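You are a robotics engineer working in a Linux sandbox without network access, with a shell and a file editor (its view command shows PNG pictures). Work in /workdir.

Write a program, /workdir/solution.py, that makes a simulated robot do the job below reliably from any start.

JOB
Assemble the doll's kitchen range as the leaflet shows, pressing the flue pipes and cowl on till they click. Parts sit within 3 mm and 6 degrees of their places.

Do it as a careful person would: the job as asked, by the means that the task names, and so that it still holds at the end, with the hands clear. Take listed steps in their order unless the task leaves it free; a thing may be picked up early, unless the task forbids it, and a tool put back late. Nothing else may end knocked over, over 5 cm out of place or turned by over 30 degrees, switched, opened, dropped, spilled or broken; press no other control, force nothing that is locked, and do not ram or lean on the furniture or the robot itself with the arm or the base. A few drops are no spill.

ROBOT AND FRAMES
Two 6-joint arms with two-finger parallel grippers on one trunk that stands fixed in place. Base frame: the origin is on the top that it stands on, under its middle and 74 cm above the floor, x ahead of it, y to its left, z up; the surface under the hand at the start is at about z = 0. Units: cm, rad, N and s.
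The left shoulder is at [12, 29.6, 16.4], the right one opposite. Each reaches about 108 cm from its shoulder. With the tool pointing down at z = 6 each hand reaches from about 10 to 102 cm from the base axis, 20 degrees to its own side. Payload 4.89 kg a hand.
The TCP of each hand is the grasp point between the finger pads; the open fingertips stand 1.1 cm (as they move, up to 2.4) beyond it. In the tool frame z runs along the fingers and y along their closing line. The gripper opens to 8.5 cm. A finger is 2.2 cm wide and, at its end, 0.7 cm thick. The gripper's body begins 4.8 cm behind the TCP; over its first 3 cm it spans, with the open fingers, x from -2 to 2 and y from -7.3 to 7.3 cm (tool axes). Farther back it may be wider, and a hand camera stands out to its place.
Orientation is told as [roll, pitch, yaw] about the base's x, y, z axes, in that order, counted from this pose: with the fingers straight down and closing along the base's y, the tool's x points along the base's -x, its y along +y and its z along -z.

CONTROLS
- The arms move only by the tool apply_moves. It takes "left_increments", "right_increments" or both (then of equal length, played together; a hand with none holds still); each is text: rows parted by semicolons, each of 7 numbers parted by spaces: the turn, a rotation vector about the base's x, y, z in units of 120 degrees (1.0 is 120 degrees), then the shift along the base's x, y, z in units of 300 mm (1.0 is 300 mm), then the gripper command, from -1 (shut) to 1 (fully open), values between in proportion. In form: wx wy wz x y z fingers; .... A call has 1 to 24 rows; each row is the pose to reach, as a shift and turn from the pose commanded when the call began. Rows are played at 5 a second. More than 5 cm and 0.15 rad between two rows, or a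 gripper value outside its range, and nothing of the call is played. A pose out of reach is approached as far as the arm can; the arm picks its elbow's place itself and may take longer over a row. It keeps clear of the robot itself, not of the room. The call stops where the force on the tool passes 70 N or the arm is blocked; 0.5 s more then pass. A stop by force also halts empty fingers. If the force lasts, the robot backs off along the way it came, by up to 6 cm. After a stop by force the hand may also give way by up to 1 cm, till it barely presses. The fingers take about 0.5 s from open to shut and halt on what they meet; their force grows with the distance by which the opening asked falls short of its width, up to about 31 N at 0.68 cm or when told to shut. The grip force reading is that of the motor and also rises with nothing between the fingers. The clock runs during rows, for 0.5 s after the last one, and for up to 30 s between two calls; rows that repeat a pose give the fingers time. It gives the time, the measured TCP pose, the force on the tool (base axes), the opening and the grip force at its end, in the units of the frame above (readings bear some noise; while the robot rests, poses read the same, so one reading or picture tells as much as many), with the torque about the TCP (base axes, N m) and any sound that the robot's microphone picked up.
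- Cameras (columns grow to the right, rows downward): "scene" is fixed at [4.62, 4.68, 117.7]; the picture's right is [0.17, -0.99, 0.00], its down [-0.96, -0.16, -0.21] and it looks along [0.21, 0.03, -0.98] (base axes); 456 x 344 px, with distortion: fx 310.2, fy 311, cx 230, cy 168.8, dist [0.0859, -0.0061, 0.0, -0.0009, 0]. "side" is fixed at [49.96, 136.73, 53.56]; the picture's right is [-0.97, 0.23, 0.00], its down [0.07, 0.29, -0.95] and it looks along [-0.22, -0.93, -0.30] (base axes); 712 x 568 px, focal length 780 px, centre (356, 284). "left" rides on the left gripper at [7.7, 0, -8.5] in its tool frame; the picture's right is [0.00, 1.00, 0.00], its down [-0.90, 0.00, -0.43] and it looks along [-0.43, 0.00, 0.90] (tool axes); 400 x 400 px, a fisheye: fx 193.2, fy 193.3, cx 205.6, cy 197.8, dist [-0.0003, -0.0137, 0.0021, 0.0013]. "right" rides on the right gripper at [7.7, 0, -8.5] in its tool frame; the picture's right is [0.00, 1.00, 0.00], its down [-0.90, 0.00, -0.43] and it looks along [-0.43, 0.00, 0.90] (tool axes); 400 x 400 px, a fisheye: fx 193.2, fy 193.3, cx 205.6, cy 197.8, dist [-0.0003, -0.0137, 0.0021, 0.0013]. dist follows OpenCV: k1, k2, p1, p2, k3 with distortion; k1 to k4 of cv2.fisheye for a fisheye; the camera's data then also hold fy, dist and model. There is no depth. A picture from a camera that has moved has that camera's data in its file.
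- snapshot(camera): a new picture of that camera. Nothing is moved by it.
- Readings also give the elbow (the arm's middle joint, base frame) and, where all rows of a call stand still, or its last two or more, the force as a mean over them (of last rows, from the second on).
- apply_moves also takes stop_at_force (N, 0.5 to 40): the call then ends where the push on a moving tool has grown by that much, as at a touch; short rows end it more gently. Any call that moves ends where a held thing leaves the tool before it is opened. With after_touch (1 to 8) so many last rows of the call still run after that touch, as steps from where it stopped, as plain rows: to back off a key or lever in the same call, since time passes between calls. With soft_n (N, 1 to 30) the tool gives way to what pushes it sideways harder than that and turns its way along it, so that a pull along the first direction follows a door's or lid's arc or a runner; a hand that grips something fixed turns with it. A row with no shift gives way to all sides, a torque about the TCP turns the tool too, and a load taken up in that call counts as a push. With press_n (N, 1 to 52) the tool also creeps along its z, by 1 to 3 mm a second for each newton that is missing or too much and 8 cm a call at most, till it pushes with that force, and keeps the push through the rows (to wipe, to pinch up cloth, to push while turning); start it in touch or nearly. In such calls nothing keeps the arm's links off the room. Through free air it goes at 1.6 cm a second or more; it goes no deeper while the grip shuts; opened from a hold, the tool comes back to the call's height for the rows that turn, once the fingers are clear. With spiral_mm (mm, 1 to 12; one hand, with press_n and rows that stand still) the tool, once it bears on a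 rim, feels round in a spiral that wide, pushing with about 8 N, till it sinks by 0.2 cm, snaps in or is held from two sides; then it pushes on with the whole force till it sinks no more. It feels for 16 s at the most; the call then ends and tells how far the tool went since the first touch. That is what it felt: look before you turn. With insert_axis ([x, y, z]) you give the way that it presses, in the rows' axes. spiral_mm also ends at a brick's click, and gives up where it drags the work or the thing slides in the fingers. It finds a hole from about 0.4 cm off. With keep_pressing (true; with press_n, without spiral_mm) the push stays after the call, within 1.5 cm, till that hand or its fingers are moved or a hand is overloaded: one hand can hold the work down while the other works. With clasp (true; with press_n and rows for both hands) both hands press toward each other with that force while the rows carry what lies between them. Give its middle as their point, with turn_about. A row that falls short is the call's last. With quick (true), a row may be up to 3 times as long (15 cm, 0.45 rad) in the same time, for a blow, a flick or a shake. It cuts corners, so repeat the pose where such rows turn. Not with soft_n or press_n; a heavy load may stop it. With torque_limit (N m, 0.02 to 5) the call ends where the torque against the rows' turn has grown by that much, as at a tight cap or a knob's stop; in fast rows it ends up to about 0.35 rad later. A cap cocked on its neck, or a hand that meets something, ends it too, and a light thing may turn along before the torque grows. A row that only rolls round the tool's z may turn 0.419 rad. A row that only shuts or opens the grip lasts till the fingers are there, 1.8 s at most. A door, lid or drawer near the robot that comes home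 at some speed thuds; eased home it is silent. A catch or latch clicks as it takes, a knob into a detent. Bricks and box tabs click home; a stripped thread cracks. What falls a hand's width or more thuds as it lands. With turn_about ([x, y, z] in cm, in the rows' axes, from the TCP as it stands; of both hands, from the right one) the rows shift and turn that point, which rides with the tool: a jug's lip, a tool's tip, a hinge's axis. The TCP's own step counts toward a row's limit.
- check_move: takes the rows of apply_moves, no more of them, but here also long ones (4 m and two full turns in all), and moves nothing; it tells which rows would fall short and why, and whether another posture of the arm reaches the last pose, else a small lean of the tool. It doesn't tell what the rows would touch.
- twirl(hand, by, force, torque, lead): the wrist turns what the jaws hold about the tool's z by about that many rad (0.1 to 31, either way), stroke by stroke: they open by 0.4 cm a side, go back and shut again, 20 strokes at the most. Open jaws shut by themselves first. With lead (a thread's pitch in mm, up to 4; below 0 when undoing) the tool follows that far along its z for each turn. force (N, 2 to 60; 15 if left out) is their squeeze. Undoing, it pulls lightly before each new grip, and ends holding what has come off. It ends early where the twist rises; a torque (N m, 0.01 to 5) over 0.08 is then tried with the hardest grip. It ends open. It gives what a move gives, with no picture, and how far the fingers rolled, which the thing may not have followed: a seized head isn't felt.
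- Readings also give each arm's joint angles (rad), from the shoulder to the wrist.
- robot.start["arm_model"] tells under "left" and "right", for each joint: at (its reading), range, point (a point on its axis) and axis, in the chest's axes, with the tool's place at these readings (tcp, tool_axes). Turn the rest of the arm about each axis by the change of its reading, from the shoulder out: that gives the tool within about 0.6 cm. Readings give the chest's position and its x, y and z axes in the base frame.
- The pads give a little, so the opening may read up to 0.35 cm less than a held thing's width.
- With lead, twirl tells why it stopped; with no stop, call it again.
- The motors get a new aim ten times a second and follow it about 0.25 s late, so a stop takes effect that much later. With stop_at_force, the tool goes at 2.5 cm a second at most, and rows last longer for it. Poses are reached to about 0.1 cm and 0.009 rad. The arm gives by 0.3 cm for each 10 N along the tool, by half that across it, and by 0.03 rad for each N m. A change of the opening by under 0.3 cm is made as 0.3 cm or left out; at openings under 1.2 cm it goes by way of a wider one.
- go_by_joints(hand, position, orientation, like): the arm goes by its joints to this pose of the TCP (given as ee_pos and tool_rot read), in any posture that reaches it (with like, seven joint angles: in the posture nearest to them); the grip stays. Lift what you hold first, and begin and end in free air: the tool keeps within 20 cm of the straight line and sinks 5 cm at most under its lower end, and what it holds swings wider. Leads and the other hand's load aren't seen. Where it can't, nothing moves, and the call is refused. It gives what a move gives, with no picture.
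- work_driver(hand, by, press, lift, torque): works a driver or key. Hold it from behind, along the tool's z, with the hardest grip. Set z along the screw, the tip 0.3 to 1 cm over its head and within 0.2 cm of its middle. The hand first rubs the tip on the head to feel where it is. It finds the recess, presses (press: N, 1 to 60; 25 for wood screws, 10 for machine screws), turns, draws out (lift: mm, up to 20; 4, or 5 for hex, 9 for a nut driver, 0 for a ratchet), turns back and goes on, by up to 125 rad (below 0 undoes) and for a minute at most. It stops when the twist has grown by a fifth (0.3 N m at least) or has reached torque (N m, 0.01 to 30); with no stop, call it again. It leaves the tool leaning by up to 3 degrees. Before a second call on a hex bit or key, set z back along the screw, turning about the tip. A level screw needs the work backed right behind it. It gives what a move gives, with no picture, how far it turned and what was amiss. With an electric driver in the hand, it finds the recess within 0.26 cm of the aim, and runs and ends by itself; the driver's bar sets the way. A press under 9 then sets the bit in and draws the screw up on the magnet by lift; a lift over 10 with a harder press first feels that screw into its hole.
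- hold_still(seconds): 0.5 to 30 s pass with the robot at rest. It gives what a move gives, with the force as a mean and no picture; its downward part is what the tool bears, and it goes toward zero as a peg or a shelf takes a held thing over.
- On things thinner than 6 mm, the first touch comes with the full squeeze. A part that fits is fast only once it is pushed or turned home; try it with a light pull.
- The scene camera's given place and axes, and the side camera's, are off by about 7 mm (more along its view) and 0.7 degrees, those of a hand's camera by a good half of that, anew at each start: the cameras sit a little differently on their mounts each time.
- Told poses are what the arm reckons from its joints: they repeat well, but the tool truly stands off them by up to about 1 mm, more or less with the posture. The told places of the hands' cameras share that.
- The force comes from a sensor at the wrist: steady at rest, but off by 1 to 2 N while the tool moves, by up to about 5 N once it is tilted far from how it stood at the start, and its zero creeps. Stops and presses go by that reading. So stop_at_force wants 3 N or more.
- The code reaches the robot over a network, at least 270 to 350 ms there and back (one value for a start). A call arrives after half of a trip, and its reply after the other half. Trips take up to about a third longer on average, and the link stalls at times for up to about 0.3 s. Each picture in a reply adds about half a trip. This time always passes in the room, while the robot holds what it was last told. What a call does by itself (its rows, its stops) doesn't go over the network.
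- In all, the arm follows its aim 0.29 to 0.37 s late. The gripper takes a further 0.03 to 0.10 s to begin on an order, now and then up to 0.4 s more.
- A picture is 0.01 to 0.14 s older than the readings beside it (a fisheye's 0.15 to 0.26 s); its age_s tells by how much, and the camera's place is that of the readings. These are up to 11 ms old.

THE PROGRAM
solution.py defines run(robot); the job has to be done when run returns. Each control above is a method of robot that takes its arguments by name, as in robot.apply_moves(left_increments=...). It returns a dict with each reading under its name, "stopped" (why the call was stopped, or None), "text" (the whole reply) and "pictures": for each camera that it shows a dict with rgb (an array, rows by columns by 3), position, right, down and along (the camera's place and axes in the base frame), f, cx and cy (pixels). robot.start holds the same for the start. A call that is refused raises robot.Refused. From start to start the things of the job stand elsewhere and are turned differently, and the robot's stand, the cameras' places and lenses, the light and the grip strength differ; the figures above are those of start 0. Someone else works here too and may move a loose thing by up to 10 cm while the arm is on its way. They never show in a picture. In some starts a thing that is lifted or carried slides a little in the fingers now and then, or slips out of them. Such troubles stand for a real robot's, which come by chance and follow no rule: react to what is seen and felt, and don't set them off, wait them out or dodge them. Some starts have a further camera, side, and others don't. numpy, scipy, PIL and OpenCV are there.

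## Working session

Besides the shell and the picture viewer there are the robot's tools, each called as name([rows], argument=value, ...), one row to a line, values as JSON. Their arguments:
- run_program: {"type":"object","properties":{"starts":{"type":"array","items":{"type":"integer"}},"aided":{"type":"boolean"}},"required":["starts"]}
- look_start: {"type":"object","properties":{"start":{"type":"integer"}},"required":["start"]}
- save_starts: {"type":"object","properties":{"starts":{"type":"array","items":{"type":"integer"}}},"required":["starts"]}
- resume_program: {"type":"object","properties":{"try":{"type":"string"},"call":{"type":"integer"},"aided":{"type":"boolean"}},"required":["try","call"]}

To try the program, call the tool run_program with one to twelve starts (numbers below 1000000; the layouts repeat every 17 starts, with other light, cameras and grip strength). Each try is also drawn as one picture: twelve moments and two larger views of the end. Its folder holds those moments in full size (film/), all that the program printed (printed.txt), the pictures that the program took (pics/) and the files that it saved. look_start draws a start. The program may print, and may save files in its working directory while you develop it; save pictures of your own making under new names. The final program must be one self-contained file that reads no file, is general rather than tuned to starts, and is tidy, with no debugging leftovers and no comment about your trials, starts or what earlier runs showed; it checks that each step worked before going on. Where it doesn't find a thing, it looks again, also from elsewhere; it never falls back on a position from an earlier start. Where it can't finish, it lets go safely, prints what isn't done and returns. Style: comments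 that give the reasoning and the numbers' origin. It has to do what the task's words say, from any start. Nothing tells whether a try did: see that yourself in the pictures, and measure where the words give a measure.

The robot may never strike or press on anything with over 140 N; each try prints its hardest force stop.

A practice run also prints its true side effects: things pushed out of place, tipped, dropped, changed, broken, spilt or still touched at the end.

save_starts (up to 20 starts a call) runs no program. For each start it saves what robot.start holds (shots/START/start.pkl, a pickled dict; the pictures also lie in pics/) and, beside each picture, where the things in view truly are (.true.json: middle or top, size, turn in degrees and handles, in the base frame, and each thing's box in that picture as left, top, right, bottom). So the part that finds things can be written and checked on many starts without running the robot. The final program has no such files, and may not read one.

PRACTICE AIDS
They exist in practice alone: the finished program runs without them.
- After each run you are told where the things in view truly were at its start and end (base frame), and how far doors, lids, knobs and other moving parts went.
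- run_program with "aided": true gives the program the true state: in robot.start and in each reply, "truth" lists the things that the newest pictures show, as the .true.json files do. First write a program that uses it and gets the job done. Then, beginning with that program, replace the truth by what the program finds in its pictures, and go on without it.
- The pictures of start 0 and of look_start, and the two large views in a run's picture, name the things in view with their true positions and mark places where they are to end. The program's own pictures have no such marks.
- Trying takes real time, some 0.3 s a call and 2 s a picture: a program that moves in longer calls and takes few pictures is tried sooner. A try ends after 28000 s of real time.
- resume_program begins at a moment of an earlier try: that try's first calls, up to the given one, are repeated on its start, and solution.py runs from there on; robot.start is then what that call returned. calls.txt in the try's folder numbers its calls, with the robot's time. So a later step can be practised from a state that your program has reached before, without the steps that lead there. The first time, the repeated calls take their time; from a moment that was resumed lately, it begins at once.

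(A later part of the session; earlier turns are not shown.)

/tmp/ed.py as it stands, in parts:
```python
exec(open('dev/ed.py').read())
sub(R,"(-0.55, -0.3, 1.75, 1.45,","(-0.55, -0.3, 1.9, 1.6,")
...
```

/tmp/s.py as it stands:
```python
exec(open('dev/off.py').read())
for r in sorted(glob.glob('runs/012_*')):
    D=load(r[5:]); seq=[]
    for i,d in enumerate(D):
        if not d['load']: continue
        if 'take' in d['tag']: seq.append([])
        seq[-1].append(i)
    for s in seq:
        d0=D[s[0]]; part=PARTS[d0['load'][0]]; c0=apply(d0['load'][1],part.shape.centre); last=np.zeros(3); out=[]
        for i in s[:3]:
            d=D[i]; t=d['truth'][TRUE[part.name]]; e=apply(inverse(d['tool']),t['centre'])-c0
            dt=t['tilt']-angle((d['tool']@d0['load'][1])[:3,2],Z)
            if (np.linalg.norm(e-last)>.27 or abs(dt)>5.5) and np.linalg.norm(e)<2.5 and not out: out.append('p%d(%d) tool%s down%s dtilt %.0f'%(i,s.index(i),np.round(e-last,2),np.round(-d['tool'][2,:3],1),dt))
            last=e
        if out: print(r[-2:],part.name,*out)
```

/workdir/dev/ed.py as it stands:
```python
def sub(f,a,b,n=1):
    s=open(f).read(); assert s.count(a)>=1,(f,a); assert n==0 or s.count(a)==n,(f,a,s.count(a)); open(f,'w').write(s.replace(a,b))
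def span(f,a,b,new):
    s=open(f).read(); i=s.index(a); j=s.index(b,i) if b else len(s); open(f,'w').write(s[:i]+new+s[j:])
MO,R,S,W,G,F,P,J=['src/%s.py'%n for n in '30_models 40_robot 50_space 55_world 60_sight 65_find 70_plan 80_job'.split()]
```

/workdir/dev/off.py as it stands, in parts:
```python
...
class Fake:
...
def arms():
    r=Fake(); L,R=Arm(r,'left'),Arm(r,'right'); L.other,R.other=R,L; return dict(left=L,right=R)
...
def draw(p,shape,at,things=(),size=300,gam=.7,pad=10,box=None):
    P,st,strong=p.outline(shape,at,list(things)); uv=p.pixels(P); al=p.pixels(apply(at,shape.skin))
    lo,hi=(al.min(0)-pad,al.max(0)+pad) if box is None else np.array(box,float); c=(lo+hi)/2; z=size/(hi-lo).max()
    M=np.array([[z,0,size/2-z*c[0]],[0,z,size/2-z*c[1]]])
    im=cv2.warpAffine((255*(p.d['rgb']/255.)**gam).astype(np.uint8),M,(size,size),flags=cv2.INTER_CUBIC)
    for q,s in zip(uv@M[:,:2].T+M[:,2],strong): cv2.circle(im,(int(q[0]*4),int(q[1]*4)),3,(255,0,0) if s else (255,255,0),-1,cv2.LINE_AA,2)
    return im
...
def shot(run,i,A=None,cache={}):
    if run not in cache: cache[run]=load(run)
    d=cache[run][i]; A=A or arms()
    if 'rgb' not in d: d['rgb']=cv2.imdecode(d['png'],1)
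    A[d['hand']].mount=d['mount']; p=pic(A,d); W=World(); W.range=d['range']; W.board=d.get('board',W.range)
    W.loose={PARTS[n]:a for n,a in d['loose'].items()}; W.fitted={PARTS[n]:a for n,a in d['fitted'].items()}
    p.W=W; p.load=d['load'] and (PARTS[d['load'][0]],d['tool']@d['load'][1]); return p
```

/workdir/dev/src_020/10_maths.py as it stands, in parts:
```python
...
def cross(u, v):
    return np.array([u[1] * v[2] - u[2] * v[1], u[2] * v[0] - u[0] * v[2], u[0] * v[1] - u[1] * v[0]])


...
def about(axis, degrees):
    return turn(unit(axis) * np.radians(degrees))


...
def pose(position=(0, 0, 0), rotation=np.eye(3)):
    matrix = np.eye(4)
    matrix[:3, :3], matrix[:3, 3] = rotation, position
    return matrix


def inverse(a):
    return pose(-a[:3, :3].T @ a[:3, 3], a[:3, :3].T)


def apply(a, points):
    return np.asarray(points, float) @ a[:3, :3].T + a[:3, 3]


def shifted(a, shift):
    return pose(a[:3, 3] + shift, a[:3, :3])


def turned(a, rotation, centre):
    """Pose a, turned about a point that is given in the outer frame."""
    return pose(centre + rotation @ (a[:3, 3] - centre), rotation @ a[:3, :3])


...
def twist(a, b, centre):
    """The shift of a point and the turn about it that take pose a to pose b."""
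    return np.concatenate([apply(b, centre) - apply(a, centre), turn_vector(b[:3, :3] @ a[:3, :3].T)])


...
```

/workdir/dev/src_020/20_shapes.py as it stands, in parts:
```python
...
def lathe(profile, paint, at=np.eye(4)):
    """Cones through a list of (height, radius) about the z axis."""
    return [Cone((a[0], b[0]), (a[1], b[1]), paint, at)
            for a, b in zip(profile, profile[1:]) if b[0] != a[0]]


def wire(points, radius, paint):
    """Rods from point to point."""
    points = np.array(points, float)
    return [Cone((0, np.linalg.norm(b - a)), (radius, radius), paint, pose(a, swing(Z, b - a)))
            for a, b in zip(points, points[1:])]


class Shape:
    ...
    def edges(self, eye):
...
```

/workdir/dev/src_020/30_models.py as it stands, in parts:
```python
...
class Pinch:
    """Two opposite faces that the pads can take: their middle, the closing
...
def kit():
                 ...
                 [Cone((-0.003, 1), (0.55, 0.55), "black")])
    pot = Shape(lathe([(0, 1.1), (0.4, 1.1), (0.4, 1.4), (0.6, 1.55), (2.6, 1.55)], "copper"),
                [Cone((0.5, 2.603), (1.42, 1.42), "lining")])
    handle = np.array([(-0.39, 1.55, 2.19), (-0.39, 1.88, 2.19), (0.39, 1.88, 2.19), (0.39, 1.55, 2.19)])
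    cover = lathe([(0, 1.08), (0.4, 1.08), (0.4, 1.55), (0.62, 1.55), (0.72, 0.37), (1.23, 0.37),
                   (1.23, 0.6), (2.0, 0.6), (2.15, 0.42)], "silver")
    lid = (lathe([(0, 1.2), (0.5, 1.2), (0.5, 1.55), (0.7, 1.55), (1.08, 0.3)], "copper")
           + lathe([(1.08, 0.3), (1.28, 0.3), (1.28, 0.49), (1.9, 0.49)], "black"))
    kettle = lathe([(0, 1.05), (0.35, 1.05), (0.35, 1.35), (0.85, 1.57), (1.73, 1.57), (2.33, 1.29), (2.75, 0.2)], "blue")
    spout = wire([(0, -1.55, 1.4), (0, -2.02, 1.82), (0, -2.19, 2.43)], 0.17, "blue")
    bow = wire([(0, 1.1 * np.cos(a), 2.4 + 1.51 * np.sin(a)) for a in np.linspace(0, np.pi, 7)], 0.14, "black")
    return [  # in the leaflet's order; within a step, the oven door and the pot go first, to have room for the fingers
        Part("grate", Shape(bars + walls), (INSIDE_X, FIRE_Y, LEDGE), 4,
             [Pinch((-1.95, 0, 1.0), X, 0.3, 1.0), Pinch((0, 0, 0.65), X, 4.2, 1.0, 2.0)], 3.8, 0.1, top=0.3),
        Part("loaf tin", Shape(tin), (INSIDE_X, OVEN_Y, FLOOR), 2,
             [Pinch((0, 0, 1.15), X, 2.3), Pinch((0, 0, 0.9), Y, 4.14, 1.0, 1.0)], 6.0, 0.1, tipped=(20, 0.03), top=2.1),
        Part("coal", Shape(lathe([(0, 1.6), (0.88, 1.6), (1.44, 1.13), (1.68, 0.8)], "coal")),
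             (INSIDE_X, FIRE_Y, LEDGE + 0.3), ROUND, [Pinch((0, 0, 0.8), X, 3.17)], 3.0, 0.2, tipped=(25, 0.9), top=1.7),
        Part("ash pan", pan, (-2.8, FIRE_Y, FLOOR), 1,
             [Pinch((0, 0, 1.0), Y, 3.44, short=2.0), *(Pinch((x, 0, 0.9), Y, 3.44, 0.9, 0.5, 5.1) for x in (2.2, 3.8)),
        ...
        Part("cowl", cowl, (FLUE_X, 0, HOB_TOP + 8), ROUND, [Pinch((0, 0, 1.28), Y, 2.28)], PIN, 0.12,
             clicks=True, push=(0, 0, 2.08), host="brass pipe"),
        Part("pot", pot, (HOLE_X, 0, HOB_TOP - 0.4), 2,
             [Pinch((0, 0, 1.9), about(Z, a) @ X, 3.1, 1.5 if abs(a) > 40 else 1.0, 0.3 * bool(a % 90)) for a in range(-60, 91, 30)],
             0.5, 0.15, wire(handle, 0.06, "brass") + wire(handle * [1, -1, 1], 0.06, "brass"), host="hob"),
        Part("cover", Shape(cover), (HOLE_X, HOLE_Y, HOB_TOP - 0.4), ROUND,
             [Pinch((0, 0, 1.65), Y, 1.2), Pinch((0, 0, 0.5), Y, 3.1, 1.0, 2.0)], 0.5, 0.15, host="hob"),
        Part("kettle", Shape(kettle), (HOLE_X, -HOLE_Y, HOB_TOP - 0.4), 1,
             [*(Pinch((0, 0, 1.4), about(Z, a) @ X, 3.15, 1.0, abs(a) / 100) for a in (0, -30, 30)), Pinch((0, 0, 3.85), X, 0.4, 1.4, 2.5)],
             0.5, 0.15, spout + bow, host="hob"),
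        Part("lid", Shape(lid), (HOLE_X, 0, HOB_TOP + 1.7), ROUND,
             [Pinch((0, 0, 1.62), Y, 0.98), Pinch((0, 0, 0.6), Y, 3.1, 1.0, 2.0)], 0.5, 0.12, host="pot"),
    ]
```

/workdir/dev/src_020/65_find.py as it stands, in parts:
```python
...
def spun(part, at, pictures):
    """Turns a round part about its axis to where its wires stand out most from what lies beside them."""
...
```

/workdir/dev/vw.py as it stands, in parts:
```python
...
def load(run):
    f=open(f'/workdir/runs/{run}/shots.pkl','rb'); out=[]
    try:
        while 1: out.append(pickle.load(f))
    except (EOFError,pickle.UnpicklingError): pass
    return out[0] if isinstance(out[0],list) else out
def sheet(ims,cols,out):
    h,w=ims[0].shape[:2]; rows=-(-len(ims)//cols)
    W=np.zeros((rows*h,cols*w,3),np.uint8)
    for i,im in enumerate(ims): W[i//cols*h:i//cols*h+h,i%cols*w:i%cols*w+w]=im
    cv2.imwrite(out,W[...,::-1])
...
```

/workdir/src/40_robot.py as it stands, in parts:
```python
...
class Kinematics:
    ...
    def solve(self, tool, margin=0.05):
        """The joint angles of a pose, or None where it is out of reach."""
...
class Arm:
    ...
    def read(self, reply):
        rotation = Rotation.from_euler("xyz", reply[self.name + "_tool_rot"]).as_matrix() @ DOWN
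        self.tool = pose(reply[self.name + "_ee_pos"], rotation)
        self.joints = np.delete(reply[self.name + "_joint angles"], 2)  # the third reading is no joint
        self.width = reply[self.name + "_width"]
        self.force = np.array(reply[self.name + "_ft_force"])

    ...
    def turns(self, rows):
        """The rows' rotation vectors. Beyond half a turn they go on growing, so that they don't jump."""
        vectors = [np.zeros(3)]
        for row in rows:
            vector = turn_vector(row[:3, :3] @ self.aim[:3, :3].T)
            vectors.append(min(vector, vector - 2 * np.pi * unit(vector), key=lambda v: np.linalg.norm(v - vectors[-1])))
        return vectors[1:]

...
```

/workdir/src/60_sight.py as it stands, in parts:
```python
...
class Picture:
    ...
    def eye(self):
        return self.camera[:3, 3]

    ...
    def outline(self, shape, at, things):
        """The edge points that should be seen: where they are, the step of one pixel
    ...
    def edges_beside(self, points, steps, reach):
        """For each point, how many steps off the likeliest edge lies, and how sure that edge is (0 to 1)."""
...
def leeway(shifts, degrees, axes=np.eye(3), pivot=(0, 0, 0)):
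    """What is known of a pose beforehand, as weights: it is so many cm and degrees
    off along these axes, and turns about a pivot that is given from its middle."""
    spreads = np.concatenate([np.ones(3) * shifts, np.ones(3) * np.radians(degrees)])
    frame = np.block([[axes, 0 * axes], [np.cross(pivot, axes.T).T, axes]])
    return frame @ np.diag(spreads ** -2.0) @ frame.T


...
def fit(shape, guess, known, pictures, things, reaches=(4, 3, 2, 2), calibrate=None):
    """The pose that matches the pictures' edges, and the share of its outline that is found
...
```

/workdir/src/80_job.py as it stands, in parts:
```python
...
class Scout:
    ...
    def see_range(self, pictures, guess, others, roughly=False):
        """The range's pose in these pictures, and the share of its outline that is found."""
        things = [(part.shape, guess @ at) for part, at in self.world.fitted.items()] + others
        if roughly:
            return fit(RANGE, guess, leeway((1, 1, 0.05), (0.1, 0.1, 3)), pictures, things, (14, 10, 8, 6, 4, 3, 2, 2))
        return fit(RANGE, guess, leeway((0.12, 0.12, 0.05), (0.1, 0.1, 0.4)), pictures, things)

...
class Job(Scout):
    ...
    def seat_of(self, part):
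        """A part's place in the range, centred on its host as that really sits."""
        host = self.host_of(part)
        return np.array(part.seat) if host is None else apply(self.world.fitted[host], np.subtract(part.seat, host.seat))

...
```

View /tmp/a.png

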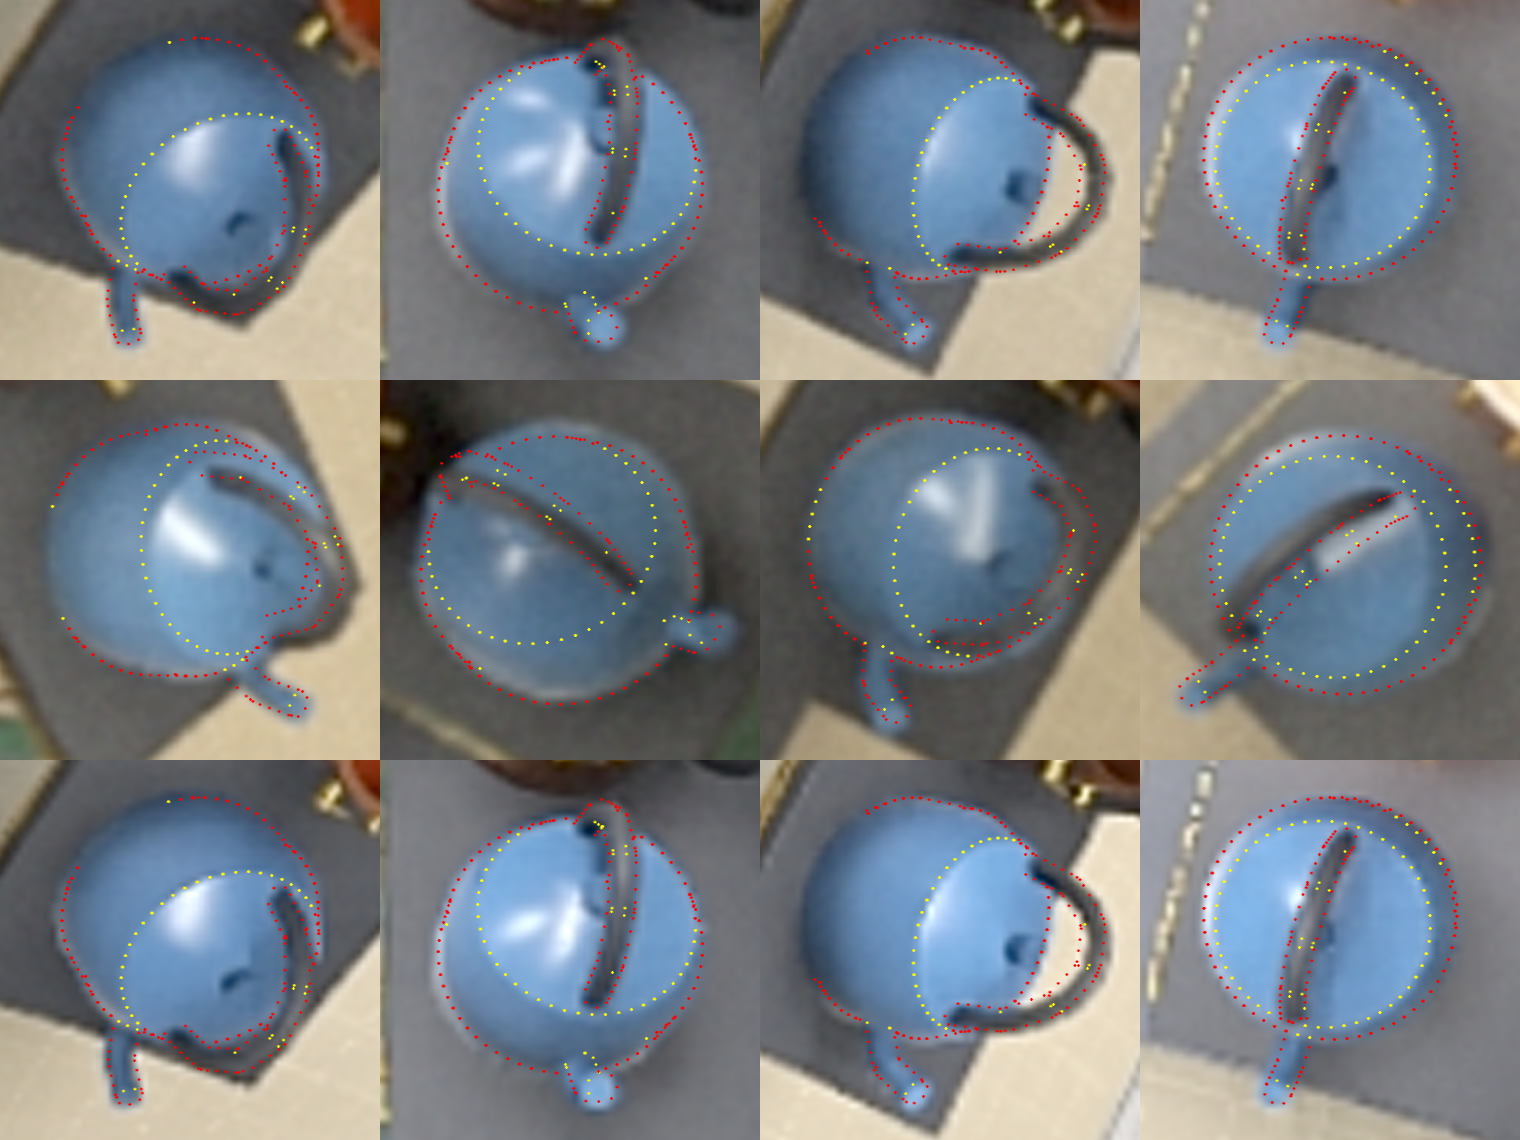

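```bash
cd /workdir; tail -n +61 dev/dims.py; sed -n '/^class Cone/,$p' src/20_shapes.py; cat > /tmp/t.py <<'EOF'
exec(open('dev/off.py').read())
d=load('020_start52')[132]
for n in ('kettle','pot','lid','cover','ash pan'): print(d['truth'][TRUE[n]], PARTS[n].shape.low, PARTS[n].shape.high)
EOF
./py /tmp/t.py
```

```text
        x=x+1.3*np.linalg.solve(H,g)
    sd=np.sqrt(np.diag(np.linalg.inv(H)))
    print(name,n,len(V),'found %.2f'%np.mean(fs),' '.join('%s=%.2f(%+.2f%s)'%(k,a,a-b,'?' if s>.03 else '') for k,a,b,s in zip(names,x,x0,sd)),flush=True)
if __name__=='__main__':
    runs=[d[14:] for d in sorted(glob.glob('/workdir/runs/012_*'))]
    for n in sys.argv[1:]: dims(n,runs)
class Cone:
    def __init__(self, zs, radii, paint, at=np.eye(4)):
        self.at = at @ pose([0, 0, (zs[0] + zs[1]) / 2])
        self.radius = (radii[0] + radii[1]) / 2
        self.slope = (radii[1] - radii[0]) / (zs[1] - zs[0])
        self.half = np.array([max(radii), max(radii), abs(zs[1] - zs[0]) / 2])
        self.paint = paint

    def span(self, eye, rays):
        rise = np.where(np.abs(rays[:, 2]) < 1e-9, 1e-9, rays[:, 2])
        middle, reach = -eye[2] / rise, self.half[2] / np.abs(rise)
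        radius, growth = self.radius + self.slope * eye[2], self.slope * rise
        a = rays[:, 0] ** 2 + rays[:, 1] ** 2 - growth ** 2 + 1e-12
        b = rays[:, :2] @ eye[:2] - radius * growth
        square = b ** 2 - a * (eye[:2] @ eye[:2] - radius ** 2)
        root = np.sqrt(np.maximum(square, 0)) / np.abs(a)
        first, second = -b / a - root, -b / a + root
        # A ray that is steeper than the cone's side stays in it to one end.
        near = np.where(a > 0, first, np.where(growth > 0, second, -np.inf))
        far = np.where(a > 0, second, np.where(growth > 0, np.inf, first))
        far = np.where((square < 0) & (a > 0), -np.inf, far)
        return np.maximum(near, middle - reach), np.minimum(far, middle + reach)

    def outside(self, points):
        side = np.hypot(points[..., 0], points[..., 1]) - self.radius - self.slope * points[..., 2]
        return side / np.hypot(1, self.slope), np.abs(points[..., 2]) - self.half[2]

    def normals(self, points):
        side, end = self.outside(points)
        outward = unit(unit(points * [1, 1, 0]) - self.slope * Z)
        return np.where((side > end)[:, None], outward, np.sign(points[:, 2:]) * Z)

    def distance(self, points):
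        side, end = self.outside(points)
        return np.hypot(np.maximum(side, 0), np.maximum(end, 0)) + np.minimum(np.maximum(side, end), 0)

    def creases(self, step):
        points, tangents = [], []
        for z in (-self.half[2], self.half[2]):
            radius = self.radius + self.slope * z
            angles = spread(np.pi, step / max(radius, step))
            ring = np.column_stack([np.cos(angles), np.sin(angles), 0 * angles])
            points.append(radius * ring + z * Z)
            tangents.append(np.cross(Z, ring))
        return np.vstack(points), np.vstack(tangents)

    def limbs(self, eye, step):
        """The two lines along which the side turns away from the eye."""
        cosine = (self.radius + self.slope * eye[2]) / max(np.hypot(eye[0], eye[1]), 1e-9)
        z = spread(self.half[2], step / np.hypot(1, self.slope))[:, None]
        points, tangents = [], []
        for sign in (-1, 1):
            bearing = np.arctan2(eye[1], eye[0]) + sign * np.arccos(np.clip(cosine, -1, 1))
            outward = np.array([np.cos(bearing), np.sin(bearing), 0])
            points.append((self.radius + self.slope * z) * outward + z * Z)
            tangents.append(np.tile(unit(self.slope * outward + Z), (len(z), 1)))
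        return np.vstack(points), np.vstack(tangents)


def spread(half, step):
    """Evenly spaced values in -half..half, about a step apart."""
    count = max(1, int(2 * half / step + 0.487))
    return ((np.arange(count) + 0.5) / count * 2 - 1) * half


def lathe(profile, paint, at=np.eye(4)):
    """Cones through a list of (height, radius) about the z axis."""
    return [Cone((a[0], b[0]), (a[1], b[1]), paint, at)
            for a, b in zip(profile, profile[1:]) if b[0] != a[0]]


def wire(points, radius, paint):
    """Rods from point to point."""
    points = np.array(points, float)
    return [Cone((0, np.linalg.norm(b - a)), (radius, radius), paint, pose(a, swing(Z, b - a)))
            for a, b in zip(points, points[1:])]


class Shape:
    def __init__(self, solids, holes=(), step=0.16):
        self.solids, self.holes, self.step = list(solids), list(holes), step
        self.members = self.solids + self.holes
        self.into = [inverse(s.at) for s in self.members]
        self.paints = np.array([s.paint for s in self.members])
        creases = [s.creases(step) for s in self.members]
        self.points = np.vstack([apply(s.at, c[0]) for s, c in zip(self.members, creases)])
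        self.tangents = np.vstack([c[1] @ s.at[:3, :3].T for s, c in zip(self.members, creases)])
        self.skin = self.points[np.abs(self.distance(self.points)) < 0.005]
        self.low, self.high = self.skin.min(axis=0), self.skin.max(axis=0)
        self.centre = (self.low + self.high) / 2
        self.radius = np.linalg.norm(self.skin - self.centre, axis=1).max() + step

    def distance(self, points):
        each = [s.distance(apply(into, points)) for s, into in zip(self.members, self.into)]
        result = np.min(each[:len(self.solids)], axis=0)
        for hole in each[len(self.solids):]:
            result = np.maximum(result, -hole)
        return result

    def edges(self, eye):
        points, tangents = [self.points], [self.tangents]
        for solid, into in zip(self.members, self.into):
            if isinstance(solid, Cone):
                p, t = solid.limbs(apply(into, eye), self.step)
                points.append(apply(solid.at, p))
                tangents.append(t @ solid.at[:3, :3].T)
        return np.vstack(points), np.vstack(tangents)

    def cast(self, eye, rays):
        """Depth of the first hit along each unit ray, and the member hit."""
        spans = [s.span(apply(into, eye), rays @ s.at[:3, :3]) for s, into in zip(self.members, self.into)]
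        count = len(self.solids)
        near, far = np.array([s[0] for s in spans[:count]]), np.array([s[1] for s in spans[:count]])
        member = np.repeat(np.arange(count)[:, None], len(rays), axis=1)
        for index, (enter, leave) in enumerate(spans[count:], count):
            within = (near > enter) & (near < leave)
            near, member = np.where(within, leave, near), np.where(within, index, member)
        near = np.where((near < far) & (near > 0), near, np.inf)
        first, columns = np.argmin(near, axis=0), np.arange(len(rays))
        return near[first, columns], member[first, columns]

    def normals(self, points, member):
        result = np.zeros_like(points)
        for index in np.unique(member):
            solid, chosen = self.members[index], member == index
            sign = 1 if index < len(self.solids) else -1
            result[chosen] = sign * solid.normals(apply(self.into[index], points[chosen])) @ solid.at[:3, :3].T
        return result
{'name': 'tiny kettle', 'centre': [24.5, -2.4, 11.6], 'size': [4.0, 3.2, 4.2], 'yaw': -90.0, 'tilt': 0, 'foot_top_z': [9.5, 13.7]} [-1.568 -2.35   0.   ] [1.568 1.57  4.041]
{'name': 'stew pot', 'centre': [24.4, 2.0, 10.8], 'size': [3.1, 3.1, 2.6], 'yaw': 88.0, 'tilt': 0, 'foot_top_z': [9.5, 12.1]} [-1.548 -1.94   0.   ] [1.55  1.94  2.603]
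{'name': 'stew pot lid', 'centre': [16.1, -30.9, 1.2], 'size': [3.1, 3.1, 2.0], 'yaw': 63.0, 'tilt': 7, 'foot_top_z': [-0.1, 2.4]} [-1.548 -1.549  0.   ] [1.55  1.549 1.9  ]
{'name': 'hotplate cover', 'centre': [24.5, 6.1, 10.6], 'size': [3.1, 3.1, 2.2], 'yaw': 92.0, 'tilt': 0, 'foot_top_z': [9.5, 11.7]} [-1.548 -1.549  0.   ] [1.55  1.549 2.15 ]
{'name': 'ash pan', 'centre': [24.2, 5.7, 4.6], 'size': [3.4, 6.8, 1.8], 'yaw': -90.0, 'tilt': 0, 'foot_top_z': [3.7, 5.5]} [-1.63 -1.7   0.  ] [5.1  1.7  1.75]
```

```bash
cd /workdir; cat > dev/kdims.py <<'EOF'
# fit kettle dimensions over check groups where it is truly seated
exec(open('dev/off.py').read())
from scipy.spatial import cKDTree
import inspect as I
def kettle(r1=1.35,r2=1.52,r3=1.6,r4=1.55,r5=1.29,z5=2.33,z6=2.75,r6=.2,by=1.1,bz=2.45,bt=4.06,br=.14,s1=1.4,s2y=2.02,s2=1.82,s3y=2.22,s3=2.45,sr=.17):
    body=lathe([(0,1.05),(.35,1.05),(.35,r1),(.8,r2),(1.3,r3),(1.8,r4),(z5,r5),(z6,r6)],'blue')
    return Shape(body+wire([(0,-1.55,s1),(0,-s2y,s2),(0,-s3y,s3)],sr,'blue')+wire([(0,by*np.cos(a),bz+(bt-bz)*np.sin(a)) for a in np.linspace(0,np.pi,9)],br,'black'))
part=PARTS['kettle']
def groups(name,runs):
    out=[]
    for run in runs:
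        D=load(run); idx=[i for i,d in enumerate(D) if 'look<check' in d['tag'] and d['fitted'] and list(d['fitted'])[-1]==name]; grp=[]
        for i in idx:
            if grp and grp[-1][-1]==i-1: grp[-1].append(i)
            else: grp.append([i])
        out+=[(run,g) for g in grp]
    return out
def prepare(run,g,part):
    A=arms(); ps=[shot(run,i,A) for i in g]; J=Job(Fake()); J.world=W=ps[0].W
    fr=J.see_range(ps,W.range,[])[0]; t=ps[-1].d['truth'][TRUE[part.name]]
    return ps,W,fr,fr@pose(J.seat_of(part)),t
if __name__=='__main__':
    runs=[d[14:] for d in sorted(glob.glob('/workdir/runs/020_*')+glob.glob('/workdir/runs/012_*'))]
    V=[]
    for run,g in groups('kettle',runs):
        ps,W,fr,seat,t=prepare(run,g,part)
        if t['tilt']==0 and abs(t['yaw']+90)<10 and len(ps)>2: V.append((ps,W,seat@pose(rotation=about(Z,t['yaw']+90))))
    f=kettle; names=list(I.signature(f).parameters); x0=np.array([I.signature(f).parameters[k].default for k in names]); x=x0.copy(); print(len(V))
    known=leeway((.15,.15,.01),(.1,.1,1))
    for it in range(6):
        S=f(*x); Sp=[f(*(x+1e-4*e)) for e in np.eye(len(x))]; H=np.eye(len(x))/.1**2; g=H@(x0-x); fs=[]
        for ps,W,g0 in V:
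            things=W.things(part.shape); at,found=fit(S,g0,known,ps,things); fs.append(found)
            JD,JP,M,WW=[],[],[],[]
            for p in ps:
                P,st,plain=p.outline(S,at,things); m,sure=p.edges_beside(P,st,2); eye=apply(inverse(at),p.eye)
                E=S.edges(eye)[0]; idx=cKDTree(E).query(apply(inverse(at),P))[1]; nor=st/(st**2).sum(1)[:,None]
                JD.append(np.array([(((s.edges(eye)[0]-E)[idx]/1e-4@at[:3,:3].T)*nor).sum(1) if len(s.edges(eye)[0])==len(E) else 0*m for s in Sp]).T)
                JP.append(np.hstack([nor,np.cross(P-apply(at,S.centre),nor)])); WW.append(sure/(3*.3**2)/(1+(m/1.2)**2)**2); M.append(m)
            Jd,Jp,m,w=map(np.concatenate,(JD,JP,M,WW))
            Hpp=Jp.T@(Jp*w[:,None])+known; Hdp=Jd.T@(Jp*w[:,None]); K_=Hdp@np.linalg.inv(Hpp)
            H+=Jd.T@(Jd*w[:,None])-K_@Hdp.T; g+=Jd.T@(w*m)-K_@(Jp.T@(w*m)+known@twist(at,g0,S.centre))
        x=x+1.3*np.linalg.solve(H,g); sd=np.sqrt(np.diag(np.linalg.inv(H)))
        print('found %.2f'%np.mean(fs),' '.join('%s=%.2f%s'%(k,a,'?' if s>.03 else '') for k,a,s in zip(names,x,sd)),flush=True)
EOF
time ./py dev/kdims.py
```

```text
13
found 0.70 r1=1.38 r2=1.53 r3=1.62 r4=1.58 r5=1.31 z5=2.39 z6=2.74? r6=0.20 by=1.08 bz=2.50 bt=4.01 br=0.14 s1=1.43 s2y=1.99 s2=1.86 s3y=2.20 s3=2.48 sr=0.18
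found 0.74 r1=1.39 r2=1.54 r3=1.63 r4=1.59 r5=1.32 z5=2.41 z6=2.74? r6=0.20 by=1.07 bz=2.53 bt=4.00 br=0.14 s1=1.45 s2y=1.97 s2=1.85 s3y=2.20 s3=2.49 sr=0.18
found 0.74 r1=1.40 r2=1.57 r3=1.63 r4=1.59 r5=1.32 z5=2.42 z6=2.75? r6=0.20 by=1.07 bz=2.54 bt=4.00 br=0.14 s1=1.48 s2y=1.96 s2=1.85 s3y=2.20 s3=2.49 sr=0.18
found 0.74 r1=1.42 r2=1.60 r3=1.63 r4=1.59 r5=1.32 z5=2.42 z6=2.75? r6=0.19 by=1.07 bz=2.54 bt=3.99 br=0.14 s1=1.51 s2y=1.96 s2=1.84 s3y=2.20 s3=2.49 sr=0.18
found 0.76 r1=1.41 r2=1.62 r3=1.63 r4=1.59 r5=1.32 z5=2.42 z6=2.77? r6=0.20 by=1.07 bz=2.55 bt=3.99 br=0.14 s1=1.53 s2y=1.96 s2=1.84 s3y=2.19 s3=2.49 sr=0.18
found 0.76 r1=1.40 r2=1.62 r3=1.63 r4=1.59 r5=1.32 z5=2.42 z6=2.78? r6=0.19 by=1.07 bz=2.54 bt=4.00 br=0.14 s1=1.55 s2y=1.96 s2=1.84 s3y=2.19 s3=2.49 sr=0.18
real	0m43.637s
user	0m41.244s
sys	0m1.963s
```

```bash
cd /workdir; cat > /tmp/e.py <<'EOF'
exec(open('dev/ed.py').read())
span(MO,'    kettle = lathe(','    return [  # in','''    kettle = lathe([(0, 1.05), (0.35, 1.05), (0.35, 1.4), (0.8, 1.6), (1.8, 1.59), (2.42, 1.32), (2.78, 0.2)], "blue")
    spout = wire([(0, -1.55, 1.5), (0, -1.97, 1.84), (0, -2.2, 2.49)], 0.18, "blue")
    bow = wire([(0, 1.07 * np.cos(a), 2.53 + 1.5 * np.sin(a)) for a in np.linspace(0, np.pi, 9)], 0.14, "black")
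''')
sub(MO,'about(Z, a) @ X, 3.15, 1.0, abs(a) / 100) for a in (0, -30, 30)), Pinch((0, 0, 3.85), X, 0.4, 1.4, 2.5)]','about(Z, a) @ X, 3.2, 1.0, abs(a) / 100) for a in (0, -30, 30)), Pinch((0, 0, 3.95), X, 0.4, 1.4, 2.5)]')
EOF
python3 /tmp/e.py; cat > dev/t_check.py <<'EOF'
# t_check.py part: seat checks of saved runs, plain and full fits against the truth
exec(open('dev/kdims.py').read().split("if __name__")[0])
runs=[d[14:] for d in sorted(glob.glob('/workdir/runs/020_*')+glob.glob('/workdir/runs/012_*'))]
def fm(v): return '[%5.2f %5.2f %5.2f|%5.1f %5.1f %5.1f]'%(*v[:3],*np.degrees(v[3:]))
part=PARTS[sys.argv[1]]
for run,g in groups(part.name,runs):
    ps,W,fr,seat,t=prepare(run,g,part); things=W.things(part.shape); c=part.shape.centre
    at,f=fit(part.plain.shape,seat,leeway((.12,.12,.04),(.2,.2,2)),ps,things); a=spun(part,at,ps)
    if part.order==2 and a[0,0]<0: a=a@part.turns[1]
    full,f2=fit(part.shape,a,leeway((.12,.12,.04),(.2,.2,2)),ps,things)
    tries=[fit(part.shape,shifted(turned(a,about(about(Z,b)@X,deg),apply(a,part.plain.shape.centre)),.12*Z*(deg>0)),leeway((.2,.2,.1),(6,6,2)),ps,things,(6,4,3,2,2)) for deg,b in [(0,0)]+[(12,b) for b in (0,90,180,270)]]
    free,f3=max(tries,key=lambda r:r[1])
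    print(run[1:3],run[9:],g[0],'true yaw %4d tilt %2d'%((t['yaw']+180)%180-90,t['tilt']),'%.2f'%f,fm(twist(seat,a,c)),'%.2f'%f2,fm(twist(seat,full,c)),'%.2f'%tries[0][1],'%.2f'%f3,fm(twist(seat,free,c)),flush=True)
EOF
(./py dev/t_check.py kettle > /tmp/k.txt &  ./py dev/t_check.py pot > /tmp/p.txt; wait); cat /tmp/k.txt /tmp/p.txt
```

```text
12 52 258 true yaw   -1 tilt  0 0.73 [-0.04  0.03  0.01| -0.1   0.3   0.2] 0.75 [-0.06  0.03  0.03| -0.2   0.3  -1.2] 0.74 0.74 [-0.06  0.02  0.03| -0.8   0.3  -1.2]
12 62 280 true yaw    0 tilt  0 0.76 [ 0.03  0.06  0.01| -0.1   0.3   1.1] 0.80 [ 0.03  0.06  0.00| -0.3   0.4  -1.0] 0.80 0.80 [ 0.03  0.05 -0.00| -0.6   0.4  -1.0]
12 66 254 true yaw   -1 tilt  0 0.72 [-0.13 -0.03  0.03| -0.1   0.1   0.0] 0.73 [-0.14 -0.04  0.05| -0.2   0.1   0.2] 0.71 0.72 [-0.14 -0.05  0.08| -0.5   0.1   0.2]
20 51 133 true yaw    1 tilt  0 0.66 [-0.09  0.13  0.05| -0.3   0.1   2.0] 0.69 [-0.08  0.15  0.03| -0.5   0.4   1.1] 0.71 0.71 [-0.08  0.15  0.02| -1.0   1.0   0.9]
20 52 129 true yaw    0 tilt  0 0.71 [ 0.01  0.10  0.00| -0.2   0.3   1.0] 0.77 [ 0.02  0.10 -0.01| -0.3   0.4   0.6] 0.78 0.78 [ 0.01  0.10 -0.00| -0.6   0.5   0.6]
20 54 155 true yaw    0 tilt  0 0.77 [-0.07 -0.14 -0.01| -0.1   0.3   1.0] 0.81 [-0.06 -0.15 -0.02| -0.2   0.5   0.7] 0.81 0.81 [-0.06 -0.15 -0.02| -0.2   0.7   0.6]
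20 58 192 true yaw   -1 tilt  0 0.62 [-0.07  0.05  0.07| -0.3   0.1   0.0] 0.65 [-0.07  0.04  0.09| -0.4   0.2  -0.9] 0.64 0.64 [-0.07  0.04  0.10| -0.8   0.2  -0.9]
20 59 145 true yaw    0 tilt  0 0.77 [-0.01 -0.03 -0.03|  0.1   0.1  -1.0] 0.82 [ 0.01 -0.03 -0.05|  0.0   0.1   0.5] 0.83 0.83 [ 0.01 -0.03 -0.05| -0.1   0.2   0.5]
20 61 176 true yaw   -4 tilt  0 0.73 [-0.23  0.09  0.03| -0.3   0.1  -0.0] 0.76 [-0.23  0.09  0.04| -0.4   0.2   0.3] 0.76 0.77 [-0.23  0.09  0.04| -0.5   0.5   0.2]
20 61 217 true yaw   52 tilt 113 0.35 [-0.13  0.78 -0.00|  0.3  -0.1 -161.0] 0.32 [-0.11  0.79 -0.03|  0.4  -0.3 -163.1] 0.31 0.32 [-0.17  0.89 -0.24|  1.2 -14.6 -154.0]
20 64 151 true yaw   -7 tilt  0 0.75 [-0.11  0.05 -0.04| -0.2   0.3  -6.0] 0.81 [-0.11  0.05 -0.05| -0.3   0.4  -6.8] 0.81 0.81 [-0.11  0.05 -0.06| -0.5   0.6  -6.8]
20 64 161 true yaw    0 tilt  0 0.75 [-0.06  0.02 -0.04| -0.2   0.4  -0.0] 0.80 [-0.07  0.02 -0.05| -0.3   0.5  -0.4] 0.80 0.80 [-0.07  0.02 -0.05| -0.4   0.7  -0.4]
20 67 158 true yaw    1 tilt  0 0.67 [ 0.05 -0.01  0.03| -0.2   0.2   1.0] 0.73 [ 0.07 -0.01  0.02| -0.3   0.3   1.5] 0.73 0.74 [ 0.07 -0.01  0.03| -0.6   0.5   1.5]
20 67 309 true yaw   75 tilt 129 0.35 [-0.37  0.70 -0.03|  0.0   0.1 -135.0] 0.34 [-0.38  0.74 -0.10|  0.2   0.0 -134.4] 0.33 0.34 [-0.53  0.71 -0.12|  9.5  -5.8 -127.6]
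20 70 158 true yaw    8 tilt  0 0.68 [ 0.02  0.02  0.04| -0.2   0.1   8.0] 0.73 [ 0.03  0.03  0.03| -0.3   0.3   7.6] 0.74 0.74 [ 0.03  0.03  0.02| -0.3   0.4   7.6]
20 70 189 true yaw    2 tilt 10 0.72 [-0.10  0.00  0.13|  0.3  -0.2  -4.1] 0.61 [-0.14 -0.02  0.18|  0.9  -1.0  -3.7] 0.74 0.74 [-0.15 -0.08  0.17|  7.0  -6.4   0.5]
20 74 168 true yaw   -1 tilt  0 0.68 [-0.02  0.05  0.00| -0.2   0.2   0.0] 0.74 [-0.02  0.05 -0.01| -0.3   0.4  -0.4] 0.74 0.74 [-0.02  0.05 -0.01| -0.4   0.6  -0.5]
20 77 152 true yaw    1 tilt  0 0.64 [-0.15 -0.08  0.03| -0.1   0.3   1.0] 0.71 [-0.14 -0.08  0.02| -0.2   0.4   0.6] 0.71 0.71 [-0.14 -0.08  0.00| -0.4   0.6   0.6]
20 77 165 true yaw    0 tilt  0 0.64 [-0.05 -0.13 -0.00| -0.2   0.3  -0.0] 0.71 [-0.04 -0.13 -0.02| -0.4   0.3   0.1] 0.71 0.71 [-0.04 -0.13 -0.02| -0.7   0.4   0.1]
12 66 218 true yaw   -1 tilt  0 0.51 [ 0.11 -0.06 -0.04| -0.1   0.0 -21.0] 0.46 [ 0.14 -0.08 -0.07| -0.1  -0.0 -19.5] 0.48 0.50 [ 0.28 -0.16 -0.14|  0.7  -9.9 -23.2]
20 51 107 true yaw    5 tilt  0 0.67 [ 0.09  0.05 -0.01|  0.1   0.1   5.0] 0.64 [ 0.12  0.04 -0.07|  0.2   0.3   5.3] 0.57 0.60 [ 0.18  0.03 -0.19|  1.8   1.0   5.4]
20 51 117 true yaw    2 tilt  0 0.66 [ 0.08  0.08  0.02| -0.0   0.1   3.0] 0.63 [ 0.12  0.08 -0.04|  0.0   0.3   3.5] 0.55 0.58 [ 0.22  0.09 -0.12|  2.8  -0.3   3.9]
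20 52 113 true yaw   -2 tilt  0 0.68 [-0.03 -0.00  0.00| -0.0  -0.0  -2.0] 0.64 [-0.02 -0.00 -0.05| -0.1   0.1  -0.8] 0.54 0.58 [ 0.08 -0.03 -0.17|  2.3  -1.0  -0.3]
20 54 119 true yaw    0 tilt  0 0.67 [ 0.01 -0.10 -0.03|  0.1   0.1  -1.0] 0.64 [ 0.05 -0.12 -0.08|  0.2   0.1   0.8] 0.55 0.60 [ 0.10 -0.08 -0.18| -1.8  -1.1  -0.2]
20 58 145 true yaw   -7 tilt  0 0.52 [ 0.08  0.05 -0.01| -0.1   0.1  -6.0] 0.54 [ 0.14  0.06 -0.04| -0.2   0.2  -8.0] 0.52 0.53 [ 0.32  0.11 -0.11|  2.0  -7.9  -6.2]
20 58 176 true yaw   -2 tilt  0 0.57 [ 0.06 -0.05 -0.06|  0.0   0.0  -1.0] 0.55 [ 0.07 -0.06 -0.09| -0.0  -0.0  -0.2] 0.50 0.51 [ 0.20 -0.06 -0.16| -0.2  -6.2  -0.4]
20 59 129 true yaw   -1 tilt  0 0.70 [ 0.10 -0.03 -0.03| -0.1  -0.0  -2.0] 0.67 [ 0.15 -0.04 -0.08| -0.1  -0.0  -0.7] 0.57 0.63 [ 0.19 -0.03 -0.13| -1.6  -0.7  -1.8]
20 61 141 true yaw   -2 tilt  0 0.63 [ 0.06  0.06  0.02| -0.0   0.1   3.0] 0.62 [ 0.08  0.06 -0.02|  0.1   0.1   3.0] 0.55 0.59 [ 0.12  0.06 -0.05|  2.6  -0.0   4.7]
20 64 135 true yaw    3 tilt  0 0.71 [ 0.07  0.02 -0.02| -0.0  -0.0   2.0] 0.68 [ 0.10  0.01 -0.06| -0.1   0.1   3.7] 0.63 0.66 [ 0.11 -0.01 -0.09|  0.8   0.7   3.2]
20 67 115 true yaw    8 tilt  0 0.61 [ 0.17 -0.08 -0.04|  0.0   0.0  10.0] 0.59 [ 0.20 -0.09 -0.07|  0.0   0.1   9.2] 0.50 0.53 [ 0.24 -0.13 -0.16|  2.3   1.1   9.2]
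20 67 139 true yaw   -1 tilt  0 0.60 [ 0.04 -0.08  0.01| -0.0   0.2  -1.0] 0.59 [ 0.05 -0.09 -0.02| -0.1   0.3  -0.4] 0.54 0.58 [ 0.08 -0.10 -0.07|  1.5   1.1   0.2]
20 70 142 true yaw    1 tilt  0 0.63 [ 0.06 -0.01 -0.03| -0.1   0.2   1.0] 0.61 [ 0.06 -0.01 -0.07| -0.1   0.3   1.1] 0.53 0.57 [ 0.11  0.00 -0.16| -1.2  -1.4   1.8]
20 74 141 true yaw    5 tilt  0 0.62 [ 0.18  0.05 -0.01|  0.1   0.1   6.0] 0.59 [ 0.21  0.04 -0.04|  0.2   0.2   5.4] 0.51 0.52 [ 0.26 -0.00 -0.18|  1.1  -1.0   7.4]
20 74 152 true yaw    0 tilt  0 0.54 [ 0.16  0.02 -0.06| -0.1  -0.0   2.0] 0.52 [ 0.20 -0.01 -0.12| -0.0  -0.0   1.4] 0.50 0.51 [ 0.35  0.05 -0.25|  1.1  -6.3   1.2]
20 77 135 true yaw    0 tilt  0 0.65 [-0.07 -0.14  0.02| -0.1   0.1   0.0] 0.62 [-0.05 -0.15 -0.01| -0.1   0.1   0.3] 0.58 0.59 [-0.02 -0.15 -0.20| -2.1  -1.4  -0.6]
```

```bash
cd /workdir; cat > dev/t_held.py <<'EOF'
# t_held.py part: yaw of the held part against the truth
exec(open('dev/off.py').read())
runs=[d[14:] for d in sorted(glob.glob('/workdir/runs/020_*')+glob.glob('/workdir/runs/012_*'))]
part=PARTS[sys.argv[1]]; span=360/part.order; ims=[]
def err(a,t): return (np.degrees(np.arctan2(a[1,0],a[0,0]))-t['yaw']-90+span/2)%span-span/2
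for run in runs:
    D=load(run); last=None
    for i,d in enumerate(D):
        if 'measure_load<ease_in' in d['tag'] and d['load'] and d['load'][0]==part.name and 'take' in D[i-1]['tag']:
            p=shot(run,i,None,{run:D}); t=d['truth'][TRUE[part.name]]; g=p.load[1]; c=part.shape.centre
            if np.linalg.norm(np.array(t['centre'])-apply(g,c))>1: continue
            h=shot(run,i-1,None,{run:D}); th=h.d['truth'][TRUE[part.name]]; g0=h.W.loose[part]
            ah,fh=fit(part.shape if part.name=='kettle' else part.plain.shape,g0,leeway((.15,.15,.04),(.7,.7,3)),[h],h.W.things(part.shape))
            known=leeway((.05,.02,.05),(.3,1.5,.3),p.tool[:3,:3])
            at,f=fit(part.plain.shape,g,known,[p],[],(3,2,2)); s=spun(part,at,[p])
            full,f2=fit(part.shape,g,leeway((.05,.02,.05),(.3,1.5,5),p.tool[:3,:3]),[p],[],(4,3,2,2))
            print(run[1:3],run[9:],i,'closing %4d'%np.degrees(np.arctan2(*(g[:3,:3].T@p.tool[:3,1])[1::-1])),'inspect %5.1f'%err(g0,th),'hover %5.1f spun %5.1f'%(err(ah,th),err(spun(part,ah,[h]),th)),'| held %5.1f spun %5.1f full %5.1f'%(err(g,t),err(s,t),err(full,t)),'%.2f %.2f'%(f,f2),np.array(t['centre'])-apply(at,c),np.array(t['centre'])-apply(full,c),t['tilt'],flush=True)
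            ims.append(draw(p,part.shape,s,[],size=250,pad=6))
sheet(ims[:24],6,'/tmp/%s.png'%part.name)
EOF
(./py dev/t_held.py kettle > /tmp/k.txt &  ./py dev/t_held.py pot > /tmp/p.txt; wait); cat /tmp/k.txt; echo; cat /tmp/p.txt
```

```text
Traceback (most recent call last):
  File "/workdir/dev/t_held.py", line 12, in <module>
    h=shot(run,i-1,None,{run:D}); th=h.d['truth'][TRUE[part.name]]; g0=h.W.loose[part]
                                                                       ~~~~~~~~~^^^^^^
KeyError: Part(name='kettle', shape=<__main__.Shape object at 0x7fa68c85e810>, seat=(-0.75, -4.12, 8.6), order=1, pinches=[Pinch(point=(0, 0, 1.4), axis=array([1., 0., 0.]), width=3.2, room=1.0, cost=0.0, short=0.0), Pinch(point=(0, 0, 1.4), axis=array([ 0.866, -0.5  ,  0.   ]), width=3.2, room=1.0, cost=0.3, short=0.0), Pinch(point=(0, 0, 1.4), axis=array([0.866, 0.5  , 0.   ]), width=3.2, room=1.0, cost=0.3, short=0.0), Pinch(point=(0, 0, 3.95), axis=array([1., 0., 0.]), width=0.4, room=1.4, cost=2.5, short=0.0)], travel=0.5, play=0.15, wires=[<__main__.Cone object at 0x7fa68c8a1630>, <__main__.Cone object at 0x7fa68c8a16a0>, <__main__.Cone object at 0x7fa68c8a1710>, <__main__.Cone object at 0x7fa68c8a1780>, <__main__.Cone object at 0x7fa68c8a17f0>, <__main__.Cone object at 0x7fa68c8a1860>, <__main__.Cone object at 0x7fa68c8a18d0>, <__main__.Cone object at 0x7fa68c8a1940>, <__main__.Cone object at 0x7fa68c8a19b0>, <__main__.Cone object at 0x7fa68c8a1a20>], out=(0, 0, 1), tipped=(0, 0), clicks=False, push=None, top=0, host='hob')
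Traceback (most recent call last):
  File "/workdir/dev/t_held.py", line 12, in <module>
    h=shot(run,i-1,None,{run:D}); th=h.d['truth'][TRUE[part.name]]; g0=h.W.loose[part]
                                                                       ~~~~~~~~~^^^^^^
KeyError: Part(name='pot', shape=<__main__.Shape object at 0x7fd6180d6450>, seat=(-0.75, 0, 8.6), order=2, pinches=[Pinch(point=(0, 0, 1.9), axis=array([ 0.5  , -0.866,  0.   ]), width=3.1, room=1.5, cost=0.3, short=0.0), Pinch(point=(0, 0, 1.9), axis=array([ 0.866, -0.5  ,  0.   ]), width=3.1, room=1.0, cost=0.3, short=0.0), Pinch(point=(0, 0, 1.9), axis=array([1., 0., 0.]), width=3.1, room=1.0, cost=0.0, short=0.0), Pinch(point=(0, 0, 1.9), axis=array([0.866, 0.5  , 0.   ]), width=3.1, room=1.0, cost=0.3, short=0.0), Pinch(point=(0, 0, 1.9), axis=array([0.5  , 0.866, 0.   ]), width=3.1, room=1.5, cost=0.3, short=0.0), Pinch(point=(0, 0, 1.9), axis=array([0., 1., 0.]), width=3.1, room=1.5, cost=0.0, short=0.0)], travel=0.5, play=0.15, wires=[<__main__.Cone object at 0x7fd6181163c0>, <__main__.Cone object at 0x7fd618116430>, <__main__.Cone object at 0x7fd6181164a0>, <__main__.Cone object at 0x7fd618116510>, <__main__.Cone object at 0x7fd618116580>, <__main__.Cone object at 0x7fd6181165f0>], out=(0, 0, 1), tipped=(0, 0), clicks=False, push=None, top=0, host='hob')
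```

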